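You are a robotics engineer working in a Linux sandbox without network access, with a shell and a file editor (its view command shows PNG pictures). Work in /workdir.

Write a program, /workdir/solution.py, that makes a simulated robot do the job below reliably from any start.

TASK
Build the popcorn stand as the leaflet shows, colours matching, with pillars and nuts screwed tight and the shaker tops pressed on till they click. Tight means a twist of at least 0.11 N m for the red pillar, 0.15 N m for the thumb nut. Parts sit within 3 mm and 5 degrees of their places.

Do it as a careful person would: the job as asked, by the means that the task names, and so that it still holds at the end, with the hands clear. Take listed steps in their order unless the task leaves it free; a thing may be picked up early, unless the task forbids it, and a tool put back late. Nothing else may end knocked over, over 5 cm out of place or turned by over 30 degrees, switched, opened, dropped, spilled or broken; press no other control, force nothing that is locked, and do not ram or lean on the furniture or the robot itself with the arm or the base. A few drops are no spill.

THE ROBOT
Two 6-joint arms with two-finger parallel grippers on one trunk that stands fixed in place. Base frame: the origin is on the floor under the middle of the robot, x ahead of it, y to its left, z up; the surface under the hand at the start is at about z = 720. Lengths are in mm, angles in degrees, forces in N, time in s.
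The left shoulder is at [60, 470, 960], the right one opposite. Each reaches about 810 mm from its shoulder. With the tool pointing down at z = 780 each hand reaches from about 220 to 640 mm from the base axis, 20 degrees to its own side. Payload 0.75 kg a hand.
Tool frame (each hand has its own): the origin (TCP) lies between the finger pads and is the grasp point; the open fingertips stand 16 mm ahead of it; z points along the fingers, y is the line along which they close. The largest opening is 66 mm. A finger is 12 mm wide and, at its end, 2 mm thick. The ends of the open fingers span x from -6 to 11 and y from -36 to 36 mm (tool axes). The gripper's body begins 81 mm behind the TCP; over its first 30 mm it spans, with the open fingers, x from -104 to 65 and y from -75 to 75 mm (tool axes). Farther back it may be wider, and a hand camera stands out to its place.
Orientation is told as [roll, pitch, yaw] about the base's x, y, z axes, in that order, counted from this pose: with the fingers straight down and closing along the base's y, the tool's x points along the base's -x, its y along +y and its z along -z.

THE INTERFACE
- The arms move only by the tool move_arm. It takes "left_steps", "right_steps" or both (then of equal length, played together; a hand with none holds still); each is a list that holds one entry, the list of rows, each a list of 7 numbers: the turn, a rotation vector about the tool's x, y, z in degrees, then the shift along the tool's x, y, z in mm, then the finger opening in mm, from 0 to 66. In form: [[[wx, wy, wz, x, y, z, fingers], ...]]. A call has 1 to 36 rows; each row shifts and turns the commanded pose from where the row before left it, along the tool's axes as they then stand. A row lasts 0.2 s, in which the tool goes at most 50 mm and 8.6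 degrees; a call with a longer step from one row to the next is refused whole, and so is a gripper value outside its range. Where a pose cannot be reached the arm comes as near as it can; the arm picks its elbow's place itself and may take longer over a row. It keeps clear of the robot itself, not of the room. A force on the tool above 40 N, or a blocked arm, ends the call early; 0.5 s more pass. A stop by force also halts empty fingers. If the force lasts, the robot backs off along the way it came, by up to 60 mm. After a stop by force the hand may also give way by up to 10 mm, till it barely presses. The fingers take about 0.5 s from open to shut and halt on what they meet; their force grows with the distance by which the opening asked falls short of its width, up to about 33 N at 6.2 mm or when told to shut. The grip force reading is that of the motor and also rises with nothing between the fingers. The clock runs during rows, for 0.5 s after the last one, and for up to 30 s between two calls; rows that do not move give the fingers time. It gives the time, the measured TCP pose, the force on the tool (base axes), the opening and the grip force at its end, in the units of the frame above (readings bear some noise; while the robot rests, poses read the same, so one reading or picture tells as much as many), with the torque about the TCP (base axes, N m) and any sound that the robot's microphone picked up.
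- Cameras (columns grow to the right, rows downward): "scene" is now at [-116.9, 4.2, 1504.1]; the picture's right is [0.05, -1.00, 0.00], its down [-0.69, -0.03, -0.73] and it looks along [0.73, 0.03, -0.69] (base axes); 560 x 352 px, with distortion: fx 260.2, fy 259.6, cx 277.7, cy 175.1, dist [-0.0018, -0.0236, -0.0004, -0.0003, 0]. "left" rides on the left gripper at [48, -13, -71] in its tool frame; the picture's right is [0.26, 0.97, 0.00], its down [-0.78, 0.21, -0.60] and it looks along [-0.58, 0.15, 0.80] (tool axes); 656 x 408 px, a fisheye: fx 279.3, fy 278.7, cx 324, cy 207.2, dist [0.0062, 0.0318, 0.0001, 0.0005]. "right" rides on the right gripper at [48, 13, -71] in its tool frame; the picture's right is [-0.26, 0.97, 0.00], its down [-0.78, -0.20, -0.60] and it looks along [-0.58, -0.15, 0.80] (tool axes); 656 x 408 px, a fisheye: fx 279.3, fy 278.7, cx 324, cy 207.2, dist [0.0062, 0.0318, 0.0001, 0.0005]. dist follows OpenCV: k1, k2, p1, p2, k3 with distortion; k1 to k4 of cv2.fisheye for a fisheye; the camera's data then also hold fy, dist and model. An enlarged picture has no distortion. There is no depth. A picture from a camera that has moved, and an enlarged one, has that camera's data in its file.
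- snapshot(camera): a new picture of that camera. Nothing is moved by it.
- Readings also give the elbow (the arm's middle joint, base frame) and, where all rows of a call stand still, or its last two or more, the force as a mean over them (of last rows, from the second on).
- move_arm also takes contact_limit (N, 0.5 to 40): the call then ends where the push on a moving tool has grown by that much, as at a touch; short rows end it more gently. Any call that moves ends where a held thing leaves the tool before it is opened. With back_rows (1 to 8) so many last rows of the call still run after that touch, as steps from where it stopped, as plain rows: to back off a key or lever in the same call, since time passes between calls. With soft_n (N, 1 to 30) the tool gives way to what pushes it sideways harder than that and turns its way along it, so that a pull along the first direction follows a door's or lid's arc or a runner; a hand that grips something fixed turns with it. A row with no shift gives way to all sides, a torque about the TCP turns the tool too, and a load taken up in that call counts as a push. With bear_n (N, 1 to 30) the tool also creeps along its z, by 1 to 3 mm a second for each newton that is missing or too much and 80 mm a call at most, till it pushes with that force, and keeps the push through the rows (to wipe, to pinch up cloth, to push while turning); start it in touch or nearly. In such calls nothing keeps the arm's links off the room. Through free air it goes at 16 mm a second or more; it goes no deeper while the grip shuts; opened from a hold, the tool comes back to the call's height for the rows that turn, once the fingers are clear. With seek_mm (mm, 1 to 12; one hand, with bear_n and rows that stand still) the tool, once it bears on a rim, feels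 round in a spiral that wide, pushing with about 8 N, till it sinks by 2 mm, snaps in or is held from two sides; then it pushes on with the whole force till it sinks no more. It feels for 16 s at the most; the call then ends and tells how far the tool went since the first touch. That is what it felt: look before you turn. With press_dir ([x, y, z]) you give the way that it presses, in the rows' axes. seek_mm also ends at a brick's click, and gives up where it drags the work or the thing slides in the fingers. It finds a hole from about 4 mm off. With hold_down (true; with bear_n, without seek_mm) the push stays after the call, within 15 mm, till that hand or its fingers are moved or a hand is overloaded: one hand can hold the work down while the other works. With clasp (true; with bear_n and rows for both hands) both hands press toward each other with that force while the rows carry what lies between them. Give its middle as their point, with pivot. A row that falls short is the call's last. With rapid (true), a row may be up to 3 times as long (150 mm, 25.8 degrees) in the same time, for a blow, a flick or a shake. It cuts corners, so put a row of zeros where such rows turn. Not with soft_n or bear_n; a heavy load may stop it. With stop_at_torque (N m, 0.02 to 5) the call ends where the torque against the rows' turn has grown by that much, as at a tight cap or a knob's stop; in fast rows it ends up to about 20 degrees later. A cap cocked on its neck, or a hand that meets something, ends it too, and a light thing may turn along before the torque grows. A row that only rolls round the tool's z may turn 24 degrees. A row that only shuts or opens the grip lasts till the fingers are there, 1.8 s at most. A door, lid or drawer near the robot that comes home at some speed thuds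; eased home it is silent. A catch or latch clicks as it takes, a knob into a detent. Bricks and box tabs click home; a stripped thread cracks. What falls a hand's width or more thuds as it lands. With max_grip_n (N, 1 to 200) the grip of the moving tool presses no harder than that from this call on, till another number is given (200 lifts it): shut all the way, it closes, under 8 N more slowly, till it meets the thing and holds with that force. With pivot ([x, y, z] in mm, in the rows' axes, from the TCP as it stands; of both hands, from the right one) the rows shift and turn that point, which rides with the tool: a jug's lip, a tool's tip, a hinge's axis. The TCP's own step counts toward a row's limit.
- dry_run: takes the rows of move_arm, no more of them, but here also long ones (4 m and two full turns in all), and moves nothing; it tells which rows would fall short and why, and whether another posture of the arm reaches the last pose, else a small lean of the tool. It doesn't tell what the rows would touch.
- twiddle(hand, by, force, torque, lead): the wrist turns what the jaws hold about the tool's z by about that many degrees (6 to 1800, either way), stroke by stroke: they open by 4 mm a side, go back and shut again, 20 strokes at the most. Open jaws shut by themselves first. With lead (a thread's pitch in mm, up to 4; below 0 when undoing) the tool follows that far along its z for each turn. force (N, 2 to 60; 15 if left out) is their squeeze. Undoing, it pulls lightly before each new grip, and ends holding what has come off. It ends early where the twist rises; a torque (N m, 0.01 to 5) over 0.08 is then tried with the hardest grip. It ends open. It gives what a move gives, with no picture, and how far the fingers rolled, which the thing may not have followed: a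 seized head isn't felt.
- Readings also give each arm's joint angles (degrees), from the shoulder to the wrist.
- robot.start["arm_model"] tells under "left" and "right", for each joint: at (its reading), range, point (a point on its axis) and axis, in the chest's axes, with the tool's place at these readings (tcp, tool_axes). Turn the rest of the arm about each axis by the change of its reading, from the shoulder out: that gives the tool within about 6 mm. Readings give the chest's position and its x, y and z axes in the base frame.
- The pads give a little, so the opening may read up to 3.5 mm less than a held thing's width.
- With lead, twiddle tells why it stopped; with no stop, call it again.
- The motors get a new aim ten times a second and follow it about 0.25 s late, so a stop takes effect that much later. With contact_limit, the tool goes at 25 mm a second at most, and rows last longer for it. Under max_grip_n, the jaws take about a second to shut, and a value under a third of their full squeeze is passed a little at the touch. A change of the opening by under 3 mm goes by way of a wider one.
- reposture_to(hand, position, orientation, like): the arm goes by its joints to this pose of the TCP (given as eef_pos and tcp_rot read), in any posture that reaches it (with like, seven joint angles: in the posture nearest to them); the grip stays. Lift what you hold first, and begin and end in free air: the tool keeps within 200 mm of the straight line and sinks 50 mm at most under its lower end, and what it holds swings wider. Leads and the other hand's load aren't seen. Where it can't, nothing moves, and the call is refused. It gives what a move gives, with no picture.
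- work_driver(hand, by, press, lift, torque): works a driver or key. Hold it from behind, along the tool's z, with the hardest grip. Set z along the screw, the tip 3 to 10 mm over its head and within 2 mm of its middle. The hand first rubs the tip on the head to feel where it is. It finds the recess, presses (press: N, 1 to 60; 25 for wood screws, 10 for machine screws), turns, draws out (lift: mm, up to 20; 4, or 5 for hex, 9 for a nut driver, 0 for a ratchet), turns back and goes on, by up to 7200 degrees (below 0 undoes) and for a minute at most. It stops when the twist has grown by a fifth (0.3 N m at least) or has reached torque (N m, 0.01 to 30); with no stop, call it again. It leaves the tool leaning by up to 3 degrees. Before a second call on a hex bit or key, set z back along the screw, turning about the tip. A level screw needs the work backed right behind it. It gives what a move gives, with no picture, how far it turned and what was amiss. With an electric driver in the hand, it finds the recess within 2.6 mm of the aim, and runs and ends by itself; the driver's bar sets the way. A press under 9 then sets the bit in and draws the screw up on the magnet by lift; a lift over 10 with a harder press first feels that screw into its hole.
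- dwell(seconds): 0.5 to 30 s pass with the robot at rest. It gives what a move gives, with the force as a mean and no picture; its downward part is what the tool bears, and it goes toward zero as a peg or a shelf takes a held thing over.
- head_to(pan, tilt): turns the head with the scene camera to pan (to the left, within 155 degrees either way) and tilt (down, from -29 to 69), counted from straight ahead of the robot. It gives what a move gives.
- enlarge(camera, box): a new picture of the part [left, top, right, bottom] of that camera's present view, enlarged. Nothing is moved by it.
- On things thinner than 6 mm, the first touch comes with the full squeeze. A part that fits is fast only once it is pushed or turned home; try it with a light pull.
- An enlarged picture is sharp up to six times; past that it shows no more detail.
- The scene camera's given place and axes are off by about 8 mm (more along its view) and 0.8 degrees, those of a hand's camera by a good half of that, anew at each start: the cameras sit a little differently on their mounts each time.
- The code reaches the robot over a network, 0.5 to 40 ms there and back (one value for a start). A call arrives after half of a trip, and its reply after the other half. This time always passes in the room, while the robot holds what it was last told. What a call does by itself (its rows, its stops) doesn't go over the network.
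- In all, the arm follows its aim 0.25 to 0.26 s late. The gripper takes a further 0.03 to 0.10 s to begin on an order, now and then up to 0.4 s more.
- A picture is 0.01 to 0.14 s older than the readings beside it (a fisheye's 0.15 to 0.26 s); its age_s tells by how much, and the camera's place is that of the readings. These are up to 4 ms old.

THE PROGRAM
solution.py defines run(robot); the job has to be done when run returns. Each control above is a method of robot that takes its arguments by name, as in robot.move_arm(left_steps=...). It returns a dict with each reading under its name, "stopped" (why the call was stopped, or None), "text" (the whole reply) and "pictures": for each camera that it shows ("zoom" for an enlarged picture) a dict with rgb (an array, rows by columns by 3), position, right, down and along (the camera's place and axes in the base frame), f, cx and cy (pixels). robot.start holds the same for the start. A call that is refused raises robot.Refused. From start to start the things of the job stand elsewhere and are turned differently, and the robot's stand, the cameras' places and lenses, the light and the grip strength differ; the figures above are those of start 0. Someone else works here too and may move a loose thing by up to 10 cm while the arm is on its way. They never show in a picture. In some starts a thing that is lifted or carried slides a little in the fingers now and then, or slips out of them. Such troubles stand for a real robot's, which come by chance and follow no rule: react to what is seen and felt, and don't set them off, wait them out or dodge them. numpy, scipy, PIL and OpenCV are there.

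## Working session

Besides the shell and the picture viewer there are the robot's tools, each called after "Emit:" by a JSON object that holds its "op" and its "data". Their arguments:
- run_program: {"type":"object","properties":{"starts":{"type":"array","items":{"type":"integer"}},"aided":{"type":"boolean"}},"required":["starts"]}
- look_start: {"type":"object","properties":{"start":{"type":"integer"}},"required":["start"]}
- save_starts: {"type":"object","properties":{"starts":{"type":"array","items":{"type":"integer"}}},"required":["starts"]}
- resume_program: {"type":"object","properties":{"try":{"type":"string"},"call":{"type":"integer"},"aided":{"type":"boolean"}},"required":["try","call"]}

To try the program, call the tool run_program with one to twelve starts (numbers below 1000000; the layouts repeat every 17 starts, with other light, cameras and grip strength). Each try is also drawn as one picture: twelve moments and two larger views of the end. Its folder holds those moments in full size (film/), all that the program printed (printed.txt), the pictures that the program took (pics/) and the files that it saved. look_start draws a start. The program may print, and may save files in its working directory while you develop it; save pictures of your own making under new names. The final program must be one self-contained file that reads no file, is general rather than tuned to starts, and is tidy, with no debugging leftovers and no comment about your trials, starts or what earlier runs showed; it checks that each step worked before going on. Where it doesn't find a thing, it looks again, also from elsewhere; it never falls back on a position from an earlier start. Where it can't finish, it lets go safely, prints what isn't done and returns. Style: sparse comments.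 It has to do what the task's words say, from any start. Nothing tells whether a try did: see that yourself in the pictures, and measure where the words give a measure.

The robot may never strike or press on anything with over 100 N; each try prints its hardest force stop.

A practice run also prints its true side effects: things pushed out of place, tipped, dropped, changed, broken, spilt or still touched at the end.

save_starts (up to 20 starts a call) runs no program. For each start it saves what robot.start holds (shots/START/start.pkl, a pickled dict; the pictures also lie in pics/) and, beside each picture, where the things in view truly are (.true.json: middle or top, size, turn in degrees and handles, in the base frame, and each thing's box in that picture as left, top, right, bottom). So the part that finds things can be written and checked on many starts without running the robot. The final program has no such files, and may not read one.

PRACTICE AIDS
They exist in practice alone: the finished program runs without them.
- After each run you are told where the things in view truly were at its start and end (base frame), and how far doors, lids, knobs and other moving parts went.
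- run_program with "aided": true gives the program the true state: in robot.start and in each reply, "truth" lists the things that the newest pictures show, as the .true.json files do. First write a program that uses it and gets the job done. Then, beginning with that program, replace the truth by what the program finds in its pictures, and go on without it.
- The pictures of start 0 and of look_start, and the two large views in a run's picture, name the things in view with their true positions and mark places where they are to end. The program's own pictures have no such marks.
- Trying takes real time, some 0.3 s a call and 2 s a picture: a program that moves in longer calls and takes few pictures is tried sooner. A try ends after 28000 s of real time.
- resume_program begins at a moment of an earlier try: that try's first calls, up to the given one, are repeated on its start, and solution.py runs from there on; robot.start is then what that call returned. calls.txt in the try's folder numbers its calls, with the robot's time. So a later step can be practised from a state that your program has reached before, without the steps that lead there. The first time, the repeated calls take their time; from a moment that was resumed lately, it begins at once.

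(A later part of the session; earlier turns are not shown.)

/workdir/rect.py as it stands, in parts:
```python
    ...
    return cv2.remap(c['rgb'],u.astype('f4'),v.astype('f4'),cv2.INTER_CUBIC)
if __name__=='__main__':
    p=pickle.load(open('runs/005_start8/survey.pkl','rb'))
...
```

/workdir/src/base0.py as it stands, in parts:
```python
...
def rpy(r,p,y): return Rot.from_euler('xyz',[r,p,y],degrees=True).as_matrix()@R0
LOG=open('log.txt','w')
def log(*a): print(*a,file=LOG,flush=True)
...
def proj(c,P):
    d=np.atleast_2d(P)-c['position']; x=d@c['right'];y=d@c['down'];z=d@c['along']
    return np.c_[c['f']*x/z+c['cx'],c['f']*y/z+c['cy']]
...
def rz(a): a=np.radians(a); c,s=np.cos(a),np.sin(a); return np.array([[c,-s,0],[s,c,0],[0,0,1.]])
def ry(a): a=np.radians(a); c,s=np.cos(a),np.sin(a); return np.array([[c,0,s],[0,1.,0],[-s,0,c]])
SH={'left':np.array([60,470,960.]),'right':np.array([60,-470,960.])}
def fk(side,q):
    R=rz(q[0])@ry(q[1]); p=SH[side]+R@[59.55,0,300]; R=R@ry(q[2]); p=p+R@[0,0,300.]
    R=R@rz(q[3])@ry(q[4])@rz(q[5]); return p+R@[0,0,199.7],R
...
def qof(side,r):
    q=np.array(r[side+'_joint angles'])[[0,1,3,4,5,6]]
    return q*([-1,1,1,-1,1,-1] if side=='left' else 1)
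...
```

```bash
cd /workdir
cat > fitcam.py <<'E'
import pickle,numpy as np,cv2,sys
from scipy.spatial.transform import Rotation as Rot
from scipy.optimize import least_squares
exec(open('src/base0.py').read().replace("LOG=open('log.txt','w')","LOG=sys.stdout"))
np.set_printoptions(precision=2,suppress=True,linewidth=200)
def project(c,pos,R,P):
    d=(P-pos)@R
    if c.get('model')=='fisheye':
        r=np.hypot(d[...,0],d[...,1])+1e-9; th=np.arctan2(r,d[...,2]); k=c['dist']; t2=th*th
        s=th*(1+t2*(k[0]+t2*(k[1]+t2*(k[2]+t2*k[3]))))/r
    else: s=1/d[...,2]
    return np.stack([c['f']*d[...,0]*s+c['cx'],c.get('fy',c['f'])*d[...,1]*s+c['cy']],-1)
def camR(c):
    M=np.c_[c['right'],c['down'],c['along']];u,_,v=np.linalg.svd(M);return u@v
def rrect(a,b,r,step=4):
    P=[];T=[]
    for k,(sx,sy) in enumerate([(1,1),(-1,1),(-1,-1),(1,-1)]):
        t=np.radians(k*90+np.linspace(10,80,4)); c=np.array([sx*(a-r),sy*(b-r)])
        P+=list(c+r*np.c_[np.cos(t),np.sin(t)]);T+=list(np.c_[-np.sin(t),np.cos(t)])
    for s in(1,-1):
        for x in np.arange(-a+r,a-r,step): P.append([x,s*b]);T.append([-s,0])
        for y in np.arange(-b+r,b-r,step): P.append([s*a,y]);T.append([0,s])
    return np.array(P),np.array(T)
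def circ(c,r,n):
    t=np.linspace(0,2*np.pi,n,endpoint=False);return np.array(c)+r*np.c_[np.cos(t),np.sin(t)],np.c_[-np.sin(t),np.cos(t)]
def base_model(g):
    parts=[rrect(135,g[0],g[1])]+[circ((k*g[2],g[3]),g[4],32) for k in(-1,0,1)]
    P=np.vstack([p for p,t in parts]);T=np.vstack([t for p,t in parts])
    return np.c_[P,0*P[:,0]],np.c_[T,0*P[:,0]]
def feat(c):
    l=np.log(cv2.GaussianBlur(c['rgb'].astype('f4'),(0,0),.7)+8)
    return np.dstack([l.mean(2),2.5*(l[...,0]-l[...,1]),1.5*(l[...,2]-l[...,1])])
def samp(I,uv): 
    sh=uv.shape[:-1]; uv=uv.reshape(sh[0],-1,2).astype('f4'); return cv2.remap(I,uv[...,0],uv[...,1],cv2.INTER_LINEAR).reshape(*sh,-1)
def edges(c,I,M,pos,R,P,T,L):
    uv=project(c,pos,R,P);t=project(c,pos,R,P+T*.1)-uv;t/=np.linalg.norm(t,axis=1)[:,None];n=np.c_[t[:,1],-t[:,0]]
    o=np.arange(-L-1,L+1.01,.5)
    S=sum(samp(I,uv[:,None]+n[:,None]*o[None,:,None]+t[:,None]*k) for k in(-1.5,0,1.5))/3
    G=np.linalg.norm(S[:,2:]-S[:,:-2],axis=2);o=o[1:-1]
    ok=samp(M,uv[:,None]+n[:,None]*o[None,:,None])[...,0]>.99
    pk=(G[:,1:-1]>=G[:,2:])&(G[:,1:-1]>G[:,:-2])&ok[:,1:-1]
    sc=pk*G[:,1:-1]/(G[:,1:-1]+.03)*np.exp(-.5*(o[1:-1]/L)**2)
    j=sc.argmax(1)+1;i=np.arange(len(P));a,b,d=G[i,j-1],G[i,j],G[i,j+1]
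    off=o[j]+.25*np.clip((a-d)/(a-2*b+d-1e-9),-1,1)
    return uv+n*off[:,None],n,sc.max(1)*ok[:,len(o)//2]
def fit(c,M,B,yaw,g):
    I=feat(c);P0,T0=base_model(g);pos=c['position'].copy();R=camR(c)
    P=P0@rz(yaw).T+B;T=T0@rz(yaw).T
    gx=cv2.Sobel(cv2.GaussianBlur(I,(0,0),1.),-1,1,0)/8;gy=cv2.Sobel(cv2.GaussianBlur(I,(0,0),1.),-1,0,1)/8
    J=np.dstack([(gx*gx-gy*gy).sum(2),2*(gx*gy).sum(2)]);J=J/(np.linalg.norm(J,axis=2)[...,None]+.02**2)*M[...,None];J=cv2.GaussianBlur(J,(0,0),1.5)
    uv=project(c,pos,R,P);t=project(c,pos,R,P+T*.1)-uv;a=2*np.arctan2(-t[:,0],t[:,1]);e=np.c_[np.cos(a),np.sin(a)]
    rng=np.random.default_rng(0);mu=np.zeros(6);sd=np.diag([3,3,3,8,8,8.])**2
    for it in range(10):
        X=rng.multivariate_normal(mu,sd,1500 if it<2 else 500);Rs=Rot.from_rotvec(X[:,:3],degrees=True).as_matrix()@R
        s=(samp(J,project(c,pos+X[:,None,3:],Rs,P[::2]))*e[::2]).sum((1,2));k=np.argsort(-s)[:30];mu=X[k].mean(0);sd=np.cov(X[k].T)*1.3
    x=X[k[0]]
    f=lambda x:(pos+x[3:],Rot.from_rotvec(x[:3],degrees=True).as_matrix()@R)
    for L in(5,3,2,1.5):
        e,n,w=edges(c,I,M,*f(x),P,T,L)
        r=least_squares(lambda x:((project(c,*f(x),P)-e)*n).sum(1)*w,x,loss='cauchy',f_scale=L/6);x=r.x
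    return f(x),(e,n,w),np.median(np.abs(r.fun[w>.3])),((np.abs(r.fun)<.4)&(w>.3)).sum()
if __name__=='__main__':
  g=np.array([82.5,12,66,-52.5,20]);allo=[]
  for D in sys.argv[1:]:
    m,data=pickle.load(open(D+'/data.pkl','rb'));out=[];ims=[]
    b=[t for t in data[0][1]['truth'] if 'base' in t['name']][0];B=np.array(b['centre'][:2]+[740.])
    for side in('left','right'):
        mx=np.percentile([cv2.GaussianBlur(c['rgb'],(0,0),1).max(2) for s,r,c in data if s==side][:26],75,axis=0)
        M=cv2.erode((mx>np.percentile(mx,90)*.55).astype('f4'),np.ones((7,7)))
        for s,r,c in data:
            if s!=side: continue
            (pos,R),obs,res,n=fit(c,M,B,b['yaw'],g)
            out.append((side,r,c['position'],camR(c),pos,R,res,n));allo.append((c,pos,R,obs,B,b['yaw']))
            im=c['rgb'].copy();P=base_model(g)[0]@rz(b['yaw']).T+B
            for u in project(c,pos,R,P): cv2.circle(im,tuple(np.int32(u.round())),1,(0,255,0),-1)
            for u in project(c,c['position'],camR(c),P): cv2.circle(im,tuple(np.int32(u.round())),1,(255,0,255),-1)
            ims.append(im)
    pickle.dump(out,open(D+'/poses.pkl','wb'))
    for o in out[:14]+out[-8:]: print(o[0],qof(o[0],o[1]).round(),'dp',o[4]-o[2],'dR',Rot.from_matrix(o[5]@o[3].T).as_rotvec(degrees=True),round(o[6],2),o[7])
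  cv2.imwrite('v/a.png',cv2.resize(np.vstack([np.hstack(ims[:3]),np.hstack(ims[-3:])])[...,::-1],None,fx=.8,fy=.8,interpolation=cv2.INTER_AREA))
  pickle.dump(allo,open('v/allo.pkl','wb'))
E
time python3 fitcam.py runs/007_start12 runs/007_start29
```

```text
left [-40.  30.  87. -40.  36. -56.] dp [-7.27 -3.45 -7.08] dR [ 1.68 -2.23 -1.18] 0.14 218
left [-42.  10. 112. -45.  33.  38.] dp [-2.12 -8.68 -3.55] dR [ 1.74 -2.25 -0.82] 0.14 225
left [ -28.   -7.  129.  -48.   36. -166.] dp [ -8.83 -10.14  -4.01] dR [ 1.38 -1.29 -1.45] 0.09 151
left [-33.  17. 103. -62.  32. 158.] dp [-12.08 -11.13   2.48] dR [ 1.66 -2.52 -1.23] 0.2 147
left [-58.  61.  24.   0.  95.  12.] dp [ 1.91 -6.71 -2.33] dR [ 0.76 -1.95 -0.23] 0.2 174
left [ -61.    8.  118.   70.   23. -114.] dp [-4.61 -6.76  0.88] dR [ 0.97 -2.17 -1.31] 0.15 157
left [-47.  34.  69.  -0.  77.  60.] dp [ -6.81 -10.56  -1.74] dR [ 1.41 -3.21 -0.74] 0.12 188
left [-53.  19.  97.   2.  25. -52.] dp [-1.48 -5.07 -2.9 ] dR [ 1.29 -2.18 -1.09] 0.16 210
left [-34.  -2. 130. -50.  24.  36.] dp [-0.85 -7.71 -1.18] dR [ 1.94 -1.69 -1.08] 0.2 229
left [ -46.   22.   91.   -3.   47. -152.] dp [-12.96  -4.93  -4.71] dR [ 1.52 -2.78 -1.18] 0.08 160
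left [-53.  50.  33.  -0.  97. -13.] dp [-0.78 -6.9  -3.99] dR [ 1.35 -2.58 -0.02] 0.1 240
left [-49.  17. 104.  -9.  42. 104.] dp [ -5.82 -11.22  -0.05] dR [ 1.1  -2.04 -1.3 ] 0.12 157
left [-60.  41.  47.   0.  92. 133.] dp [ -7.65  41.48 -12.24] dR [-7.36 -1.88  0.21] 0.06 91
left [-44.  23.  96.  11.  22.  59.] dp [ -5.66 -12.52   2.59] dR [ 1.28 -2.36 -1.26] 0.16 163
right [56. 36. 68. -0. 76. 20.] dp [-1.82  2.65 -4.2 ] dR [-2.42 -3.42  3.07] 0.11 208
right [ 56.  17.  98. -32.  34. -83.] dp [-7.83 14.65  3.7 ] dR [-2.42 -3.56  3.8 ] 0.1 233
right [ 44.   4. 115.  -3.  22. -93.] dp [-1.81 12.13  4.55] dR [-2.8  -2.9   3.91] 0.13 227
right [  44.   42.   57.    0.   80. -164.] dp [-9.58  8.8   0.52] dR [-2.5  -3.65  2.92] 0.16 173
right [ 45.   5. 111.   6.  45.  51.] dp [-4.2   1.78 -4.02] dR [-3.   -2.9   3.64] 0.11 232
right [45. 27. 74.  4. 58.  9.] dp [-5.33  5.45 -3.18] dR [-3.35 -3.81  2.52] 0.14 204
right [ 68.  27. 109. -93.  24.  74.] dp [-6.98 12.08  1.65] dR [-2.55 -2.72  4.16] 0.11 125
right [ 48.  39.  60.  -0.  81. -88.] dp [-4.47  7.73  1.11] dR [-2.22 -3.84  2.78] 0.12 206
left [-40.  30.  87. -41.  35. -56.] dp [-13.1   -8.04   3.06] dR [ 1.06 -2.16 -1.16] 0.13 212
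left [-41.  10. 112. -46.  33.  39.] dp [-9.68 -0.66 -2.9 ] dR [ 1.59 -1.43 -1.24] 0.12 238
left [ -28.   -6.  129.  -49.   36. -166.] dp [ 0.33 -6.8   4.62] dR [ 2.21 -1.36 -1.02] 0.2 174
left [-33.  17. 103. -61.  33. 157.] dp [ 1.23 -2.55  2.69] dR [ 2.37 -1.   -1.31] 0.18 175
left [-58.  60.  24.  -0.  95.  12.] dp [-6.32 -0.29  1.97] dR [ 1.15 -1.82  0.23] 0.17 201
left [ -61.    8.  118.   69.   23. -113.] dp [-17.79 -10.97  -1.77] dR [ 1.21 -2.09 -1.24] 0.16 166
left [-47.  34.  69.  -0.  76.  60.] dp [ 2.41 -1.45  7.22] dR [ 2.29 -1.01 -0.78] 0.12 194
left [-53.  19.  96.   1.  25. -51.] dp [-13.31  -5.35  -2.15] dR [ 0.89 -2.02 -1.29] 0.16 226
left [-34.  -3. 130. -50.  25.  36.] dp [-10.66  -2.63  -1.49] dR [ 1.61 -1.2  -1.43] 0.14 238
left [ -46.   21.   92.   -4.   47. -151.] dp [ -8.83 -11.1    4.13] dR [ 1.15 -3.15 -0.86] 0.1 158
left [-53.  49.  34.  -0.  96. -13.] dp [-7.85 -2.59  2.28] dR [ 1.2  -1.57  0.07] 0.12 252
left [-50.  16. 104.  -9.  41. 104.] dp [ 2.32 -2.81  4.39] dR [ 1.68 -1.65 -1.16] 0.14 186
left [-60.  40.  48.  -0.  91. 133.] dp [9.02 7.55 3.48] dR [-1.08 -1.12  0.05] 0.06 99
left [-45.  23.  97.  12.  22.  58.] dp [-2.18 -1.62  5.26] dR [ 1.88 -1.38 -1.31] 0.19 179
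right [56. 36. 68. -0. 76. 20.] dp [-4.11  1.42 -7.09] dR [-1.96 -4.18  3.38] 0.2 188
right [ 56.  17.  98. -32.  33. -84.] dp [-4.44 15.67  3.17] dR [-2.71 -3.08  4.31] 0.2 215
right [ 44.   4. 115.  -4.  22. -92.] dp [ 2.3  12.79  3.99] dR [-2.92 -2.26  4.47] 0.2 206
right [  44.   42.   58.    0.   80. -165.] dp [-6.83 10.48 -1.32] dR [-3.01 -3.12  3.25] 0.2 157
right [ 45.   5. 112.   6.  44.  51.] dp [-5.72  2.08 -6.98] dR [-2.9  -3.7   3.82] 0.19 218
right [45. 27. 74.  4. 59.  9.] dp [-4.67  5.42 -4.83] dR [-3.08 -4.03  2.94] 0.22 174
right [ 68.  27. 108. -92.  24.  72.] dp [-6.27 14.03  0.28] dR [-2.87 -2.99  4.54] 0.2 111
right [ 48.  39.  60.   0.  81. -88.] dp [-1.95  7.29 -0.83] dR [-2.13 -3.15  3.15] 0.24 180
real	0m43.870s
user	0m41.520s
sys	0m3.187s
```

View /workdir/v/a.png

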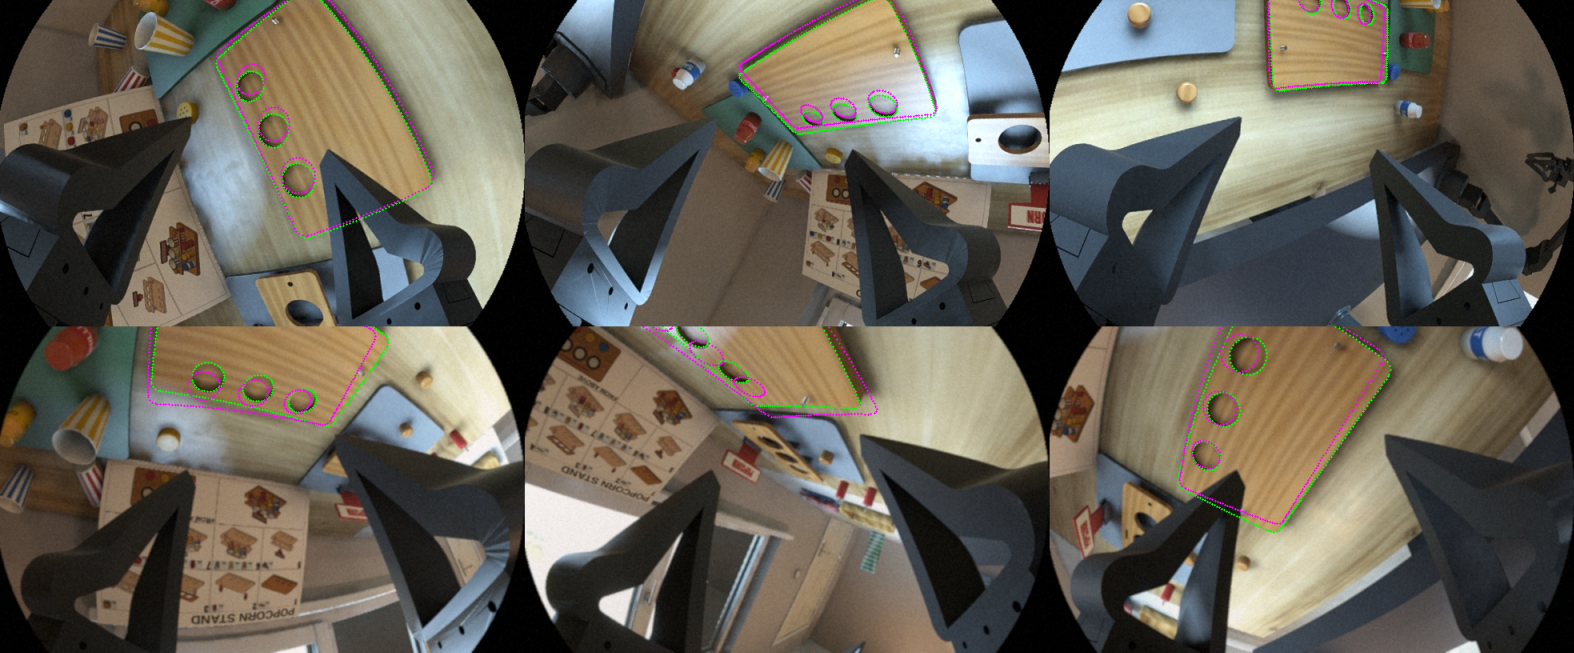

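```bash
cd /workdir; cat > fitkin.py <<'E'
from fitcam import *
allo=pickle.load(open('v/allo.pkl','rb'))
def loadD(D): return pickle.load(open(D+'/poses.pkl','rb'))
def grav(side,q):
    # gravity moment arms (m) of wrist and hand about each joint
    ax=[];pt=[];R=rz(q[0]);p=SH[side].copy();ax.append([0,0,1]);pt.append(p);ax.append(R[:,1]);pt.append(p)
    R=R@ry(q[1]);e=p+R@[59.55,0,300];ax.append(R[:,1]);pt.append(e);R=R@ry(q[2]);w=e+R@[0,0,300];ax.append(R[:,2]);pt.append(w)
    R=R@rz(q[3]);ax.append(R[:,1]);pt.append(w);R=R@ry(q[4]);ax.append(R[:,2]);pt.append(w);R=R@rz(q[5]);h=w+R@[-10,0,90]
    ms=[(1.5,e,1),(1.0,(e+w)/2,2),(.5,w,2),(1.,h,5)]
    return np.array([sum(m*np.cross(c-pt[j],[0,0,-9.81e-3])@ax[j] for m,c,k in ms if k>=j) for j in range(6)])
def model(x,side,q,Tc,G):
    qq=q+x[:6]+G*np.r_[0,x[12:16],0]+np.tanh(G*20)*np.r_[0,0,0,x[16:19]]
    p,R=fk(side,qq)
    W=Rot.from_rotvec(x[19:22],degrees=True).as_matrix();p=W@(p-[445,-16,740])+[445,-16,740]+x[22:25];R=W@R
    return p+R@(Tc[0]+x[6:9]),R@Rot.from_rotvec(x[9:12],degrees=True).as_matrix()@Tc[1]
if __name__=='__main__':
  k0=0
  for D in sys.argv[1:]:
    out=loadD(D)
    for side in('left','right'):
        idx=[i for i,o in enumerate(out) if o[0]==side][:26];idx=[i for i in idx if out[i][7]>130]
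        it=[]
        for i in idx:
            o=out[i];r=o[1];p=np.array(r[side+'_eef_pos']);R=rpy(*r[side+'_tcp_rot']);q=qof(side,r);pf,Rf=fk(side,q)
            it.append((q,Rf.T@(o[2]-pf),Rf.T@o[3],R.T@(o[2]-p),pf-p,Rot.from_matrix(Rf@R.T).as_rotvec(degrees=True)))
        print(D,side,len(idx),'cam in fk tool',np.mean([a[1] for a in it],0),np.std([a[1] for a in it],0),'in read tool',np.std([a[3] for a in it],0),'fk-read',np.std([a[4] for a in it],0),np.std([a[5] for a in it],0))
        Gs=[grav(side,a[0]) for a in it]
        for name,free in (('off+cam',list(range(12))),('+world',list(range(12))+[21,22,23,24]),('+sag',list(range(16))+[21,22,23,24]),('+lash',list(range(19))+[21,22,23,24]),('+geom',list(range(19))+[21,22,23,24,25,26,27,28,29])):
            def res(y):
                x=np.zeros(30);x[free]=y;o=[]
                P0=base_model(np.array([82.5,12,66,-52.5,20]))[0];n0=len(P0)-96
                P0[:n0,1]*=1+x[25]/82.5;P0[:n0,0]*=1+x[26]/135;P0[n0:]=base_model(np.array([82.5,12,66+x[27],-52.5+x[28],20+x[29]]))[0][n0:]
                for i,a,G in zip(idx,it,Gs):
                    c,_,_,(e,n,w),B,yaw=allo[k0+i]
                    o.append(((project(c,*model(x,side,a[0],a[1:3],G),P0@rz(yaw).T+B)-e)*n).sum(1)[w>.4])
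                return np.r_[np.concatenate(o),y*.05]
            r=least_squares(res,np.zeros(len(free)),loss='soft_l1',f_scale=.3)
            print('  ',name,'med px',np.median(abs(r.fun)).round(3),np.percentile(abs(r.fun),90).round(2),r.x)
    k0+=len(out)
E
time python3 fitkin.py runs/007_start12 runs/007_start29
```

```text
runs/007_start12 left 24 cam in fk tool [ 48.32 -12.83 -70.79] [0.79 0.95 0.4 ] in read tool [0.76 0.92 0.32] fk-read [0.29 0.28 0.35] [0.06 0.06 0.06]
   off+cam med px 0.431 1.08 [ -0.81   0.25  -0.35   2.06  -0.2  -37.8   -7.11  30.2    1.48  -0.22  -0.03  37.52]
   +world med px 0.304 0.97 [-0.86  0.37 -0.36  2.06 -0.15 -2.84 -3.68  3.78  0.89 -0.24 -0.07  2.79  0.52  0.83 -1.24  0.76]
   +sag med px 0.293 0.95 [-0.86  0.38 -0.51  2.06 -0.19 -5.36 -3.31  5.66  1.47 -0.26 -0.09  5.31 -0.    0.04  0.23  0.08  0.53  0.86 -1.26  1.46]
   +lash med px 0.297 0.95 [-0.86  0.42 -0.54  2.07 -0.2  -7.1  -3.21  6.99  1.51 -0.26 -0.08  7.06 -0.    0.04  0.12  0.09  0.02 -0.01  0.03  0.53  0.77 -1.17  1.6 ]
   +geom med px 0.224 0.61 [-0.86  0.4  -0.46  2.06 -0.2  -3.03 -3.72  3.83  1.51 -0.26 -0.07  2.98 -0.    0.03  0.15  0.07  0.01  0.    0.05  0.49  0.81 -1.23  1.73  0.01  0.16 -0.04 -0.39 -0.63]
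runs/007_start12 right 22 cam in fk tool [ 47.72  12.35 -70.29] [0.7  0.79 0.22] in read tool [0.81 0.83 0.21] fk-read [0.24 0.24 0.25] [0.05 0.05 0.05]
   off+cam med px 0.305 0.95 [ 1.45  0.26  0.   -3.71 -0.48  6.64 -0.26 -7.02 -0.1   0.27  0.11 -7.41]
   +world med px 0.303 0.95 [ 1.43  0.42  0.01 -3.71 -0.52  5.25 -0.24 -5.94  0.15  0.26  0.08 -6.02  0.01  0.23  0.46  1.97]
   +sag med px 0.296 0.91 [  1.45  -0.     0.16  -3.72  -0.57   9.47   0.15  -9.6    0.46   0.24   0.06 -10.24   0.01   0.01  -0.04   0.08  -0.01   0.53   0.82   1.32]
   +lash med px 0.281 0.93 [  1.45   0.08   0.02  -3.73  -0.54  12.27   0.18 -11.95  -0.06   0.25   0.06 -13.04   0.01   0.02  -0.61  -0.06   0.07   0.03  -0.02  -0.02   0.55   0.85   0.94]
   +geom med px 0.208 0.57 [  1.42   0.16   0.17  -3.69  -0.56  13.42   0.41 -12.89   0.19   0.24   0.04 -14.17   0.01  -0.01  -0.42   0.03   0.06   0.02  -0.01   0.06   0.38   0.65   2.11   0.13   0.55   0.    -0.63  -0.54]
runs/007_start29 left 25 cam in fk tool [ 48.42 -12.84 -70.87] [0.69 0.85 0.51] in read tool [0.68 0.88 0.35] fk-read [0.28 0.22 0.37] [0.06 0.05 0.05]
   off+cam med px 0.455 1.25 [ -0.75   0.02  -0.15   2.02  -0.22 -55.78  -6.93  49.39  -2.26   0.19   0.42  55.5 ]
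   +world med px 0.355 1.13 [-0.83  0.34 -0.17  2.03 -0.21  3.81  5.25 -4.39 -3.02  0.3   0.12 -3.95  0.46  1.24 -1.73  2.78]
   +sag med px 0.35 1.1 [-0.84  0.54 -0.34  2.02 -0.22  8.82  3.55 -9.18 -2.64  0.26  0.09 -8.96 -0.01  0.02  0.29  0.06  0.49  1.1  -1.63  3.88]
   +lash med px 0.345 1.1 [-0.83  0.5  -0.29  2.02 -0.22  5.16  4.93 -5.88 -2.33  0.26  0.08 -5.32 -0.01  0.02  0.43  0.12 -0.02 -0.02 -0.04  0.47  1.1  -1.6   4.03]
   +geom med px 0.308 0.92 [ -0.85   0.42  -0.23   2.02  -0.22  17.05  -0.1  -16.33  -2.66   0.28   0.09 -17.21  -0.     0.     0.42   0.11  -0.03  -0.01  -0.01   0.44   0.91  -1.31   3.45   0.01   0.37   0.02  -0.51  -0.58]
runs/007_start29 right 21 cam in fk tool [ 47.79  12.31 -70.25] [0.75 0.72 0.3 ] in read tool [0.74 0.71 0.2 ] fk-read [0.27 0.24 0.31] [0.05 0.07 0.04]
   off+cam med px 0.365 1.06 [ 1.47  0.11  0.12 -3.78 -0.55 -2.   -0.04 -0.24  2.78  0.05 -0.41  0.94]
   +world med px 0.361 1.05 [ 1.45  0.21  0.16 -3.76 -0.57 -4.42 -0.45  1.79  3.01  0.05 -0.43  3.38  0.07  0.23  0.46  1.5 ]
   +sag med px 0.363 1.04 [ 1.45 -0.12  0.34 -3.77 -0.6  -4.09 -0.33  1.52  3.2   0.06 -0.44  3.05  0.01 -0.   -0.01  0.05  0.06  0.45  0.72  0.87]
   +lash med px 0.358 1.04 [ 1.45 -0.09  0.28 -3.77 -0.59 -4.89 -0.55  2.17  3.1   0.06 -0.45  3.86  0.01  0.   -0.13 -0.02  0.02  0.02  0.02  0.06  0.45  0.74  0.82]
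   +geom med px 0.275 0.71 [  1.43  -0.09   0.48  -3.75  -0.62 -10.34  -1.99   6.76   3.55   0.08  -0.46   9.36   0.01  -0.03   0.22   0.11   0.     0.01  -0.     0.15   0.09   0.3    1.81   0.23   0.62   0.1   -0.56  -0.65]
real	0m56.115s
user	1m33.955s
sys	0m0.391s
```

```bash
cd /workdir; cp v/allo.pkl v/allo12.pkl; python3 fitcam.py runs/006_start2 runs/006_start19 | awk 'NR%4==1'; cp v/allo12.pkl v/allo.pkl
cat > t1.py <<'E'
from fitkin import *
for D in ('runs/007_start12','runs/007_start29'):
  out=loadD(D)
  for side in('left','right'):
    A=[];b=[];b2=[];b3=[]
    for o in out:
        if o[0]!=side: continue
        r=o[1];p=np.array(r[side+'_eef_pos']);R=rpy(*r[side+'_tcp_rot']);pf,Rf=fk(side,qof(side,r))
        A.append(np.c_[R,np.eye(3)]);b.append(o[2]-p);b2.append(pf-p);b3.append(Rot.from_matrix(R.T@o[3]).as_rotvec(degrees=True))
    A=np.vstack(A)
    for bb in(b,b2):
        x=np.linalg.lstsq(A,np.concatenate(bb),rcond=None)[0];print(side,x,(A@x-np.concatenate(bb)).reshape(-1,3).std(0))
    print(np.mean(b3,0),np.std(b3,0))
out=loadD('runs/007_start12')
for o in out[26:56:2]:
    r=o[1];R=rpy(*r['left_tcp_rot']);print(r['left_eef_pos'],R.T@(o[2]-r['left_eef_pos']),o[4]-o[2],Rot.from_matrix(o[5]@o[3].T).as_rotvec(degrees=True),r['chest position'])
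E
python3 t1.py
```

```text
left [-48.  59.  15.  -0. 105. -48.] dp [  3.65  17.37 -16.82] dR [ 5.36  2.95 -0.49] 0.17 203
left [-46.  67.  14.  -2. 100. -46.] dp [  5.93  14.73 -10.15] dR [ 4.07  1.96 -0.49] 0.3 159
left [-47.  30.  85.  26.  49.  73.] dp [12.   -0.09 -0.14] dR [ 3.98  1.06 -0.28] 0.18 199
left [ -62.   62.   30.   24.   76. -156.] dp [ 8.25 13.94 -6.41] dR [2.95 0.66 0.33] 0.19 168
right [ 58.  42.  79. -30.  50.  76.] dp [5.61 9.5  2.72] dR [ 0.57 -1.9   2.57] 0.12 180
right [ 66.  27.  86. -29.  58.  79.] dp [6.74 9.86 4.12] dR [ 0.69 -1.77  2.39] 0.1 211
left [-46.  61.  32.  -0.  87. -47.] dp [-0.7   4.46  6.29] dR [ 3.8   0.85 -0.73] 0.15 202
left [-53.  28.  92.  30.  46. -26.] dp [0.64 9.16 4.91] dR [ 3.77 -0.58 -0.07] 0.08 166
left [-59.  34.  80.  30.  52. -75.] dp [1.12 6.22 2.26] dR [ 3.91 -0.4   0.16] 0.15 228
right [ 62.  48.  60. -27.  62. 117.] dp [-5.31  9.62  1.34] dR [ 1.13 -1.89  2.26] 0.14 206
right [ 65.  57.  52. -32.  82.  77.] dp [-3.62  7.84 -1.5 ] dR [ 1.07 -1.51  2.2 ] 0.16 162
left [ 48.07 -12.73 -70.89  -0.63   0.91  -0.57] [0.12 0.17 0.14]
left [ 0.18 -0.09  0.    0.05  0.03  0.03] [0.23 0.25 0.29]
[-31.18 -24.02  72.44] [0.04 0.05 0.04]
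right [ 48.08  12.74 -71.12   1.33  -0.1   -0.56] [0.14 0.13 0.13]
right [ 0.15  0.03 -0.06  0.11 -0.04  0.07] [0.2  0.22 0.25]
[-25.65 -33.38 100.78] [0.07 0.06 0.03]
left [ 48.07 -12.68 -70.94  -0.57   0.91  -0.55] [0.12 0.14 0.13]
left [-0.01 -0.04 -0.01 -0.06  0.07  0.04] [0.3  0.29 0.3 ]
[-31.16 -24.01  72.41] [0.05 0.05 0.04]
right [ 48.02  12.76 -70.88   1.14  -0.16  -0.36] [0.12 0.17 0.17]
right [ 0.08  0.03 -0.04  0.01  0.1   0.1 ] [0.28 0.23 0.31]
[-25.64 -33.37 100.78] [0.06 0.05 0.03]
[417.3, 80.5, 862.2] [ 48.77 -12.84 -70.18] [-3.39 -6.1  -4.68] [ 1.33 -3.5  -0.95] [0.0, -0.1, 960.0]
[418.6, 79.1, 862.9] [ 49.36 -12.47 -70.28] [-3.51 -6.65 -5.49] [ 1.5  -3.51 -0.89] [0.0, -0.1, 960.0]
[418.7, 79.4, 863.2] [ 48.94 -12.61 -70.38] [-4.19 -5.83 -6.07] [ 1.32 -3.75 -1.  ] [0.0, -0.1, 960.0]
[419.4, 78.7, 863.8] [ 49.08 -12.47 -70.48] [-3.35 -6.31 -5.43] [ 1.49 -3.4  -0.89] [0.0, -0.1, 960.0]
[419.6, 78.7, 863.8] [ 49.01 -12.54 -70.48] [-3.62 -6.26 -5.4 ] [ 1.43 -3.52 -0.94] [0.0, -0.1, 960.0]
[419.7, 78.7, 863.7] [ 49.15 -12.54 -70.38] [-2.63 -6.8  -4.73] [ 1.54 -3.24 -0.86] [0.0, -0.1, 960.0]
[419.8, 78.6, 863.4] [ 49.15 -12.54 -70.38] [-3.25 -6.38 -5.19] [ 1.45 -3.43 -0.92] [0.0, -0.1, 960.0]
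[418.7, 79.5, 861.2] [ 49.06 -12.33 -70.09] [-3.33 -6.42 -5.26] [ 1.44 -3.48 -0.93] [0.0, -0.1, 960.0]
[418.2, 80.5, 859.5] [ 49.02 -12.61 -70.32] [-3.26 -6.74 -5.21] [ 1.53 -3.44 -0.87] [0.0, -0.1, 960.0]
[418.0, 80.6, 858.7] [ 49.19 -12.53 -70.52] [-2.84 -6.31 -5.39] [ 1.42 -3.37 -0.93] [0.0, -0.1, 960.0]
[417.9, 80.8, 858.6] [ 49.19 -12.53 -70.52] [-3.02 -6.33 -5.52] [ 1.43 -3.44 -0.96] [0.0, -0.1, 960.0]
[417.9, 81.1, 857.8] [ 49.26 -12.6  -70.22] [-3.23 -6.5  -5.31] [ 1.44 -3.49 -0.96] [0.0, -0.1, 960.0]
[417.6, 81.5, 856.7] [ 49.38 -12.46 -70.34] [-3.24 -6.26 -5.61] [ 1.36 -3.48 -0.97] [0.0, -0.1, 960.0]
[417.4, 81.8, 856.9] [ 49.36 -12.46 -70.25] [-2.97 -6.5  -5.38] [ 1.41 -3.39 -0.92] [0.0, -0.1, 960.0]
[417.0, 82.8, 857.1] [ 49.05 -12.45 -70.38] [-3.47 -6.3  -5.95] [ 1.23 -3.58 -1.04] [0.0, -0.1, 960.0]
```

```bash
cd /workdir
cat > src/lab.py <<'E'
import numpy as np, pickle, time, cv2
from scipy.spatial.transform import Rotation as Rot
LOG=open('log.txt','w')
def log(*a): print(*a,file=LOG,flush=True)
np.set_printoptions(precision=2,suppress=True,linewidth=220)
R0=np.diag([-1.,1,-1]); Z=np.array([0,0,1.])
def rpy(r,p,y): return Rot.from_euler('xyz',[r,p,y],degrees=True).as_matrix()@R0
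def rv(R): return Rot.from_matrix(R).as_rotvec(degrees=True)
def rot(v): return Rot.from_rotvec(v,degrees=True).as_matrix()
UP=np.hypot(59.55,300); UPA=np.degrees(np.arctan2(59.55,300))
def rz(a): a=np.radians(a); c,s=np.cos(a),np.sin(a); return np.array([[c,-s,0],[s,c,0],[0,0,1.]])
def ry(a): a=np.radians(a); c,s=np.cos(a),np.sin(a); return np.array([[c,0,s],[0,1.,0],[-s,0,c]])
SH={'left':np.array([60,470,960.]),'right':np.array([60,-470,960.])}
def fk(side,q):
    R=rz(q[0])@ry(q[1]); p=SH[side]+R@[59.55,0,300]; R=R@ry(q[2]); p=p+R@[0,0,300.]
    R=R@rz(q[3])@ry(q[4])@rz(q[5]); return p+R@[0,0,199.7],R
def jac(side,q):
    p,R=fk(side,q);J=np.zeros((6,6))
    for j in range(6):
        p1,R1=fk(side,q+np.eye(6)[j]*.01);J[:,j]=np.r_[p1-p,rv(R1@R.T)]/.01
    return J
def ik(side,p,R):
    w=p-199.7*R[:,2]-SH[side]; a1=np.degrees(np.arctan2(w[1],w[0])); r=np.hypot(w[0],w[1]); d=np.linalg.norm(w)
    c=(d*d-UP*UP-300**2)/(2*UP*300)
    b=np.arccos(c); q2=np.degrees(np.arctan2(r,w[2])-np.arctan2(300*np.sin(b),UP+300*c))-UPA; q3=np.degrees(b)+UPA
    M=(rz(a1)@ry(q2+q3)).T@R
    return np.array([a1,q2,q3,np.degrees(np.arctan2(M[1,2],M[0,2])),np.degrees(np.arccos(M[2,2])),np.degrees(np.arctan2(M[2,1],-M[2,0]))])
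KNOWN=('stopped','text','t','truth','pictures','chest position','chest axes','head pan, tilt')
class Arm:
    def __init__(s,robot,side,off=np.zeros(6)):
        s.robot=robot; s.side=side; s.off=np.array(off); s.take(robot.start); s.c=s.q.copy(); s.g=66 if s.w>64 else 0
    def take(s,r):
        h=s.side; s.r=r; q=np.array(r[h+'_joint angles'])[[0,1,3,4,5,6]]*([-1,1,1,-1,1,-1] if h=='left' else 1)
        p,R=fk(h,q); J=jac(h,q); W=np.array([10,10,10,25,25,25.])
        e=np.r_[r[h+'_eef_pos']-p,rv(rpy(*r[h+'_tcp_rot'])@R.T)]
        s.q=q+np.linalg.lstsq(np.vstack([J*W[:,None],np.eye(6)*25]),np.r_[e*W,np.zeros(6)],rcond=None)[0]
        s.p,s.R=fk(h,s.q+s.off); s.J=J
        s.F=np.array(r[h+'_wrist_force']); s.T=np.array(r[h+'_wrist_torque']); s.w=r[h+'_gripper_width']; s.gf=r[h+'_grasp_force']
        s.tau=J[:3].T@s.F*.0573+J[3:].T@s.T
        s.extra={k:v for k,v in r.items() if k not in KNOWN and not k.startswith(('left_','right_')) and 'joints allow' not in k}
    def rows(s,qs):
        out=[]
        for q in qs:
            p0,Ra=fk(s.side,s.c);p1,Rb=fk(s.side,q);s.c=np.array(q)
            out.append([float(x) for x in (*rv(Ra.T@Rb),*(Ra.T@(p1-p0)),s.g)])
        return out
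    def play(s,qs,**kw):
        rows=s.rows(qs)
        for i in range(0,len(rows),36):
            s.take(s.robot.move_arm(**{s.side+'_steps':[rows[i:i+36]]},**kw))
            if s.r['stopped']: break
    def raw(s,rows,**kw):
        s.take(s.robot.move_arm(**{s.side+'_steps':[[list(map(float,r))+[s.g] for r in rows]]},**kw))
    def span(s,q1,v=45,w=8):
        ts=np.linspace(0,1,21);P=[fk(s.side,s.c+(q1-s.c)*t) for t in ts]
        n=int(np.ceil(20*max(max(np.linalg.norm(a[0]-b[0])/v,np.linalg.norm(rv(a[1].T@b[1]))/w) for a,b in zip(P,P[1:]))+1e-6))
        return [s.c+(q1-s.c)*i/n for i in range(1,n+1)]
    def qof(s,p,R): return ik(s.side,np.array(p,float),R)-s.off
    def show(s,tag=''):
        log(tag,'t',s.r['t'],'p',s.p,'z',np.degrees(s.R[:2,2]),'q6 %.0f'%s.q[5],'F',s.F,'T',s.T,'w',s.w,s.gf,s.r['stopped'] or '',s.extra or '')
def proj(c,P):
    d=np.atleast_2d(P)-c['position']; x=d@c['right'];y=d@c['down'];z=d@c['along']
    return np.c_[c['f']*x/z+c['cx'],c['f']*y/z+c['cy']]
E
cat src/lab.py - > solution.py <<'E'
def run(robot):
    rng=np.random.default_rng(1);data=[]
    L=Arm(robot,'left');R=Arm(robot,'right')
    R.play(R.span(R.qof((250,-430,1080),R0)))
    A=L
    db=np.array([.2,.65,.65,.6,.45,.6])
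    for p in((420,100,860),(400,400,860)):
        q0=A.qof(p,rpy(0,0,-30));A.play(A.span(q0))
        for i in range(30):
            q=A.q.copy();c=A.c.copy()
            A.play([A.q+db*rng.uniform(0,2.2,6)*np.where(rng.random(6)<.5+.2*np.clip(q0-q,-1,1),1,-1)]*(1 if i%3 else 4))
            data.append(('step',q,c,A.c.copy(),A.q.copy(),A.tau,A.r['t']))
        for n,hi,lo,rep in((10,2,.5,1),(10,2,.5,1),(20,2,.8,1),(20,2,.8,1),(8,1.5,.6,2),(8,1.5,.6,2),(8,1.2,1,1),(8,1.2,1,1)):
            t=A.q+db*rng.uniform(-1,1,6);e0=A.q-t
            A.play([t+db*a*(-1)**k for k,a in enumerate(np.linspace(hi,lo,n)) for _ in range(rep)]+[t])
            log(n,hi,lo,rep,e0,A.q-t,A.p-fk('left',t)[0],A.r['t'])
    pickle.dump(data,open('fr.pkl','wb'))
E
```

```text
(no output)
```

Emit:
{"op": "run_program", "data": {"starts": [12], "aided": true}}

```text
start 12: the program ran to its end; ended at 118 s after 79 calls; force stops 0; side effects: none; picture: runs/008_start12/film.png
truly, at the start (base frame, mm): popcorn stand base middle [445.0, -16.0, 736.0], turned 94.0 degrees; tub rack middle [558.0, 295.0, 749.0], turned -90.0 degrees; popcorn sign middle [658.0, 295.0, 775.0], turned -90.0 degrees; blue striped popcorn tub middle [777.0, -424.0, 763.0], turned -16.0 degrees; salt shaker middle [310.0, -255.0, 753.0], turned -116.0 degrees; yellow striped popcorn tub middle [582.0, -223.0, 772.0], turned -117.0 degrees; cheese shaker middle [605.0, -351.0, 762.0], turned 120.0 degrees; red striped popcorn tub middle [741.0, -245.0, 745.0], turned -73.0 degrees; chilli shaker middle [480.0, -235.0, 762.0], turned 17.0 degrees; red pillar middle [479.0, 480.0, 751.0], turned -58.0 degrees; thumb nut middle [364.0, 230.0, 730.0], turned 168.0 degrees; red pillar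 middle [398.0, 464.0, 751.0], turned -27.0 degrees; thumb nut middle [457.0, 280.0, 739.0], turned 32.0 degrees; blue shaker top middle [396.0, -195.0, 733.0], turned 75.0 degrees; yellow shaker top middle [626.0, -110.0, 728.0], turned -12.0 degrees; red shaker top middle [297.0, -353.0, 728.0], turned -35.0 degrees
truly, at the end (base frame, mm): popcorn stand base middle [445.0, -16.0, 736.0], turned 94.0 degrees; tub rack middle [558.0, 295.0, 749.0], turned -90.0 degrees; popcorn sign middle [658.0, 295.0, 775.0], turned -90.0 degrees; blue striped popcorn tub middle [777.0, -424.0, 763.0], turned -16.0 degrees; salt shaker middle [310.0, -255.0, 753.0], turned -116.0 degrees; yellow striped popcorn tub middle [582.0, -223.0, 772.0], turned -117.0 degrees; cheese shaker middle [605.0, -351.0, 762.0], turned 120.0 degrees; red striped popcorn tub middle [741.0, -245.0, 745.0], turned -73.0 degrees; chilli shaker middle [480.0, -235.0, 762.0], turned 17.0 degrees; red pillar middle [479.0, 480.0, 751.0], turned -58.0 degrees; thumb nut middle [364.0, 230.0, 730.0], turned 168.0 degrees; red pillar middle [398.0, 464.0, 751.0], turned -27.0 degrees; thumb nut middle [457.0, 280.0, 739.0], turned 32.0 degrees; blue shaker top middle [396.0, -195.0, 733.0], turned 75.0 degrees; yellow shaker top middle [626.0, -110.0, 728.0], turned -12.0 degrees; red shaker top middle [297.0, -353.0, 728.0], turned -35.0 degrees
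```

```bash
cd /workdir; D=$(ls -d runs/*_start12 | tail -1); cat $D/log.txt; python3 - $D <<'E'
import pickle,sys,numpy as np,cv2
d=pickle.load(open(sys.argv[1]+'/fr.pkl','rb'))
q0,c0,c1,q1,tau=[np.array([x[i] for x in d]) for i in range(1,6)]
im=np.full((520,1560,3),255,np.uint8)
for j in range(6):
    e=(q1-c1)[:,j];k=np.polyfit(e,tau[:,j],1);print(j,'Kp Nm/deg',k.round(3),'res deg',(np.std(tau[:,j]-np.polyval(k,e))/k[0]).round(3))
    s=120/np.abs(c1-q0)[:,j].max()
    for r in(0,1):
        cv2.line(im,(j*260,130+260*r),(j*260+255,130+260*r),(200,200,200));cv2.line(im,(j*260+130,260*r),(j*260+130,260*r+255),(200,200,200))
    cv2.putText(im,'J%d max %.2f'%(j+1,120/s),(j*260,12),0,.45,(0,0,0))
    for i in range(len(d)):
        col=(0,0,255) if i<30 else (255,0,0)
        cv2.circle(im,(int(j*260+130+s*(c1-q0)[i,j]),int(130-s*(c1-q1)[i,j])),2 if i%3 else 4,col,1)
        cv2.circle(im,(int(j*260+130+s*e[i]),int(390-s*tau[i,j]/k[0])),2,col,-1)
cv2.imwrite('v/a.png',im)
E
```

```text
10 2 0.5 1 [-0.13  0.58 -0.43 -0.38 -0.38 -0.2 ] [-0.26  0.59 -0.34 -0.17 -0.01 -0.29] [-1.81 -2.3  -3.74] 35.2
10 2 0.5 1 [ 0.14  0.08  0.08 -0.16  0.11 -0.21] [-0.11  0.62 -1.1  -0.15  0.44 -0.09] [ 0.86 -3.14 -0.43] 38.0
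20 2 0.8 1 [ 0.12  0.19 -0.06  0.09  0.34 -0.56] [ 0.03  0.44  0.04 -0.13 -0.08 -0.02] [-0.78  0.61 -4.12] 42.7
20 2 0.8 1 [-0.08 -0.43  0.19 -0.53 -0.28 -0.58] [-0.1   0.25  0.21 -0.39 -0.38 -0.2 ] [-1.91 -1.19 -3.31] 47.5
8 1.5 0.6 2 [ 0.12  0.03  0.15 -0.14  0.22  0.48] [-0.17  0.78 -0.47 -0.11 -0.08 -0.32] [-0.84 -1.89 -4.92] 51.4
8 1.5 0.6 2 [ 0.01 -0.18  0.15 -0.58  0.08  0.24] [-0.14  0.27 -0.54 -0.25  0.57 -0.08] [-1.36 -1.59  0.21] 55.4
8 1.2 1 1 [-0.13  0.04  0.29  0.26 -0.4  -0.55] [-0.13  0.07 -0.26 -0.02  0.04 -0.23] [-0.21 -1.66  0.52] 57.7
8 1.2 1 1 [-0.06  0.29 -0.27  0.34  0.16 -0.05] [-0.26  0.31 -0.44 -0.21 -0.12 -0.28] [-0.89 -3.52 -0.78] 60.1
10 2 0.5 1 [ 0.14 -0.62  0.3  -0.47 -0.36  0.57] [-0.08  0.26  0.25 -0.95 -0.28  0.56] [-1.4  -2.59 -1.97] 93.6
10 2 0.5 1 [ 0.2   0.22 -0.56 -0.35  0.1  -0.43] [-0.21  0.47 -0.06 -0.84 -0.17  0.47] [-0.39 -3.34 -2.03] 96.4
20 2 0.8 1 [ 0.08  0.2   0.4  -0.55 -0.27  0.05] [-0.31 -0.15  0.54 -1.17 -0.42  0.62] [-2.6  -4.12 -0.57] 101.1
20 2 0.8 1 [ 0.09 -0.61  0.13  0.35  0.07 -0.26] [-0.25 -0.27  0.25 -1.03 -0.24  0.73] [-0.88 -3.87  1.22] 105.9
8 1.5 0.6 2 [-0.11  0.51 -0.58 -0.21  0.39 -0.4 ] [-0.06  0.11 -0.03 -1.02 -0.13  0.53] [ 0.33 -3.07  0.16] 109.8
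8 1.5 0.6 2 [-0.19 -0.44  0.64  0.03 -0.08 -0.47] [-0.03  0.16 -0.03 -1.09 -0.05  0.61] [ 0.07 -3.06 -0.01] 113.8
8 1.2 1 1 [-0.    0.55 -0.56 -0.54  0.01  0.54] [-0.14  0.12 -0.15 -0.97  0.24  0.33] [-0.33 -3.46  0.69] 116.1
8 1.2 1 1 [-0.14 -0.31 -0.61  0.59  0.06  0.26] [ 0.02 -0.08  0.21 -0.95 -0.3   0.77] [-0.02 -2.11  0.34] 118.5
0 Kp Nm/deg [0.099 0.008] res deg 2.089
1 Kp Nm/deg [0.686 0.106] res deg 1.225
2 Kp Nm/deg [2.641 0.326] res deg 0.583
3 Kp Nm/deg [0.071 0.048] res deg 1.777
4 Kp Nm/deg [ 0.297 -0.138] res deg 4.079
5 Kp Nm/deg [0.04  0.001] res deg 0.772
```

View /workdir/v/a.png

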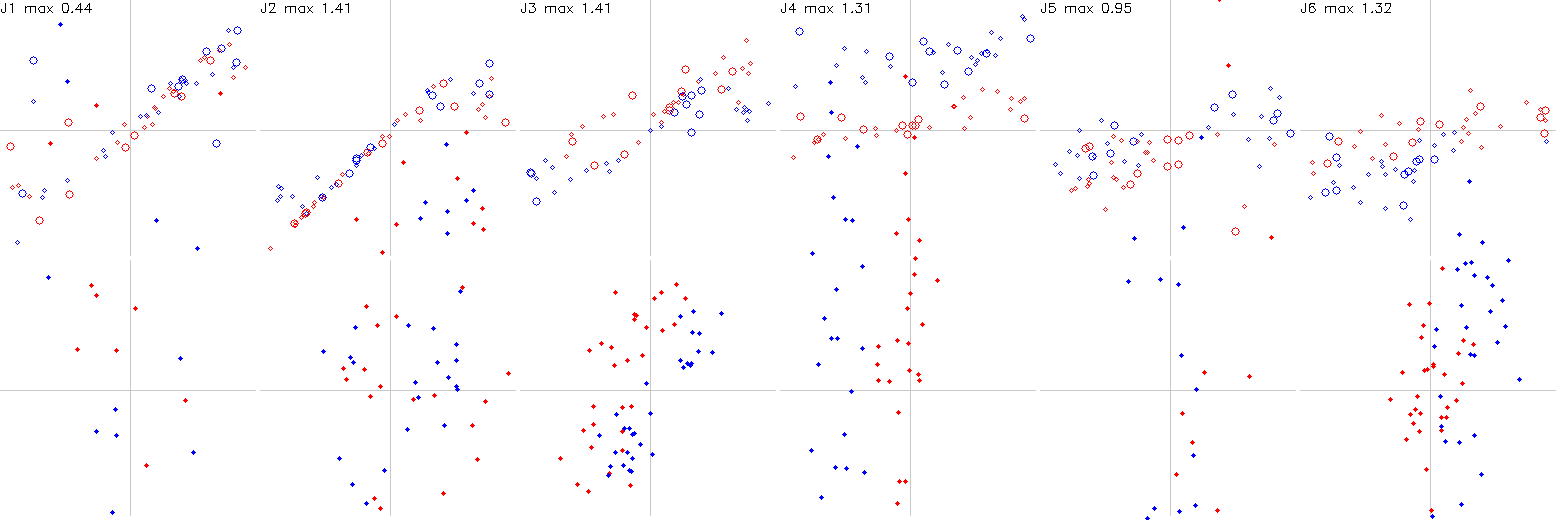

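```bash
cd /workdir; python3 - <<'E'
import pickle,sys,numpy as np,cv2
np.set_printoptions(precision=2,suppress=True,linewidth=220,sign=' ',floatmode='fixed')
d=pickle.load(open('runs/008_start12/fr.pkl','rb'))
q0,c0,c1,q1,tau=[np.array([x[i] for x in d]) for i in range(1,6)]
im=np.full((1020,1300,3),255,np.uint8)
for j in range(6):
    y0=85+170*j
    cv2.line(im,(0,y0),(1300,y0),(200,200,200))
    s=60/np.abs(c1-q0)[:,j].max()
    for v,col in(((c1-c0)[:,j]*s,(0,160,0)),((q1-q0)[:,j]*s,(0,0,0)),((c1-q1)[:,j]*s,(255,0,0)),(-tau[:,j]*60/abs(tau[:,j]).max(),(0,0,255))):
        cv2.polylines(im,[np.int32(np.c_[20+np.arange(60)*21,y0-v])],False,col,1,cv2.LINE_AA)
    cv2.putText(im,'J%d  %.2f deg %.2f Nm  green dcmd, black dq, blue c-q, red -tau'%(j+1,60/s,abs(tau[:,j]).max()),(0,y0-70),0,.4,(0,0,0))
    X=np.c_[(c1-q1)[1:,j],(c1-q1)[:-1,j],tau[:-1,j],np.ones(59)];k=np.linalg.lstsq(X,tau[1:,j],rcond=None)[0];print(j,k,np.std(X@k-tau[1:,j]),np.std(tau[:,j]))
cv2.imwrite('v/a.png',im)
E
```

```text
0 [-0.10 -0.13 -0.02  0.01] 0.205574864326869 0.20824780193102638
1 [-0.70 -0.01 -0.02  0.09] 0.8354830872822501 0.9260032536695835
2 [-3.29  2.09  0.40  0.07] 1.2856162206131354 1.9124064535040908
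3 [-0.18  0.14  0.20  0.03] 0.12197402823878836 0.12992461803782349
4 [-0.04 -1.03  0.09 -0.30] 1.1651874019711217 1.2115135153315197
5 [-0.04  0.01  0.10  0.00] 0.031074552809229886 0.033542991328989934
```

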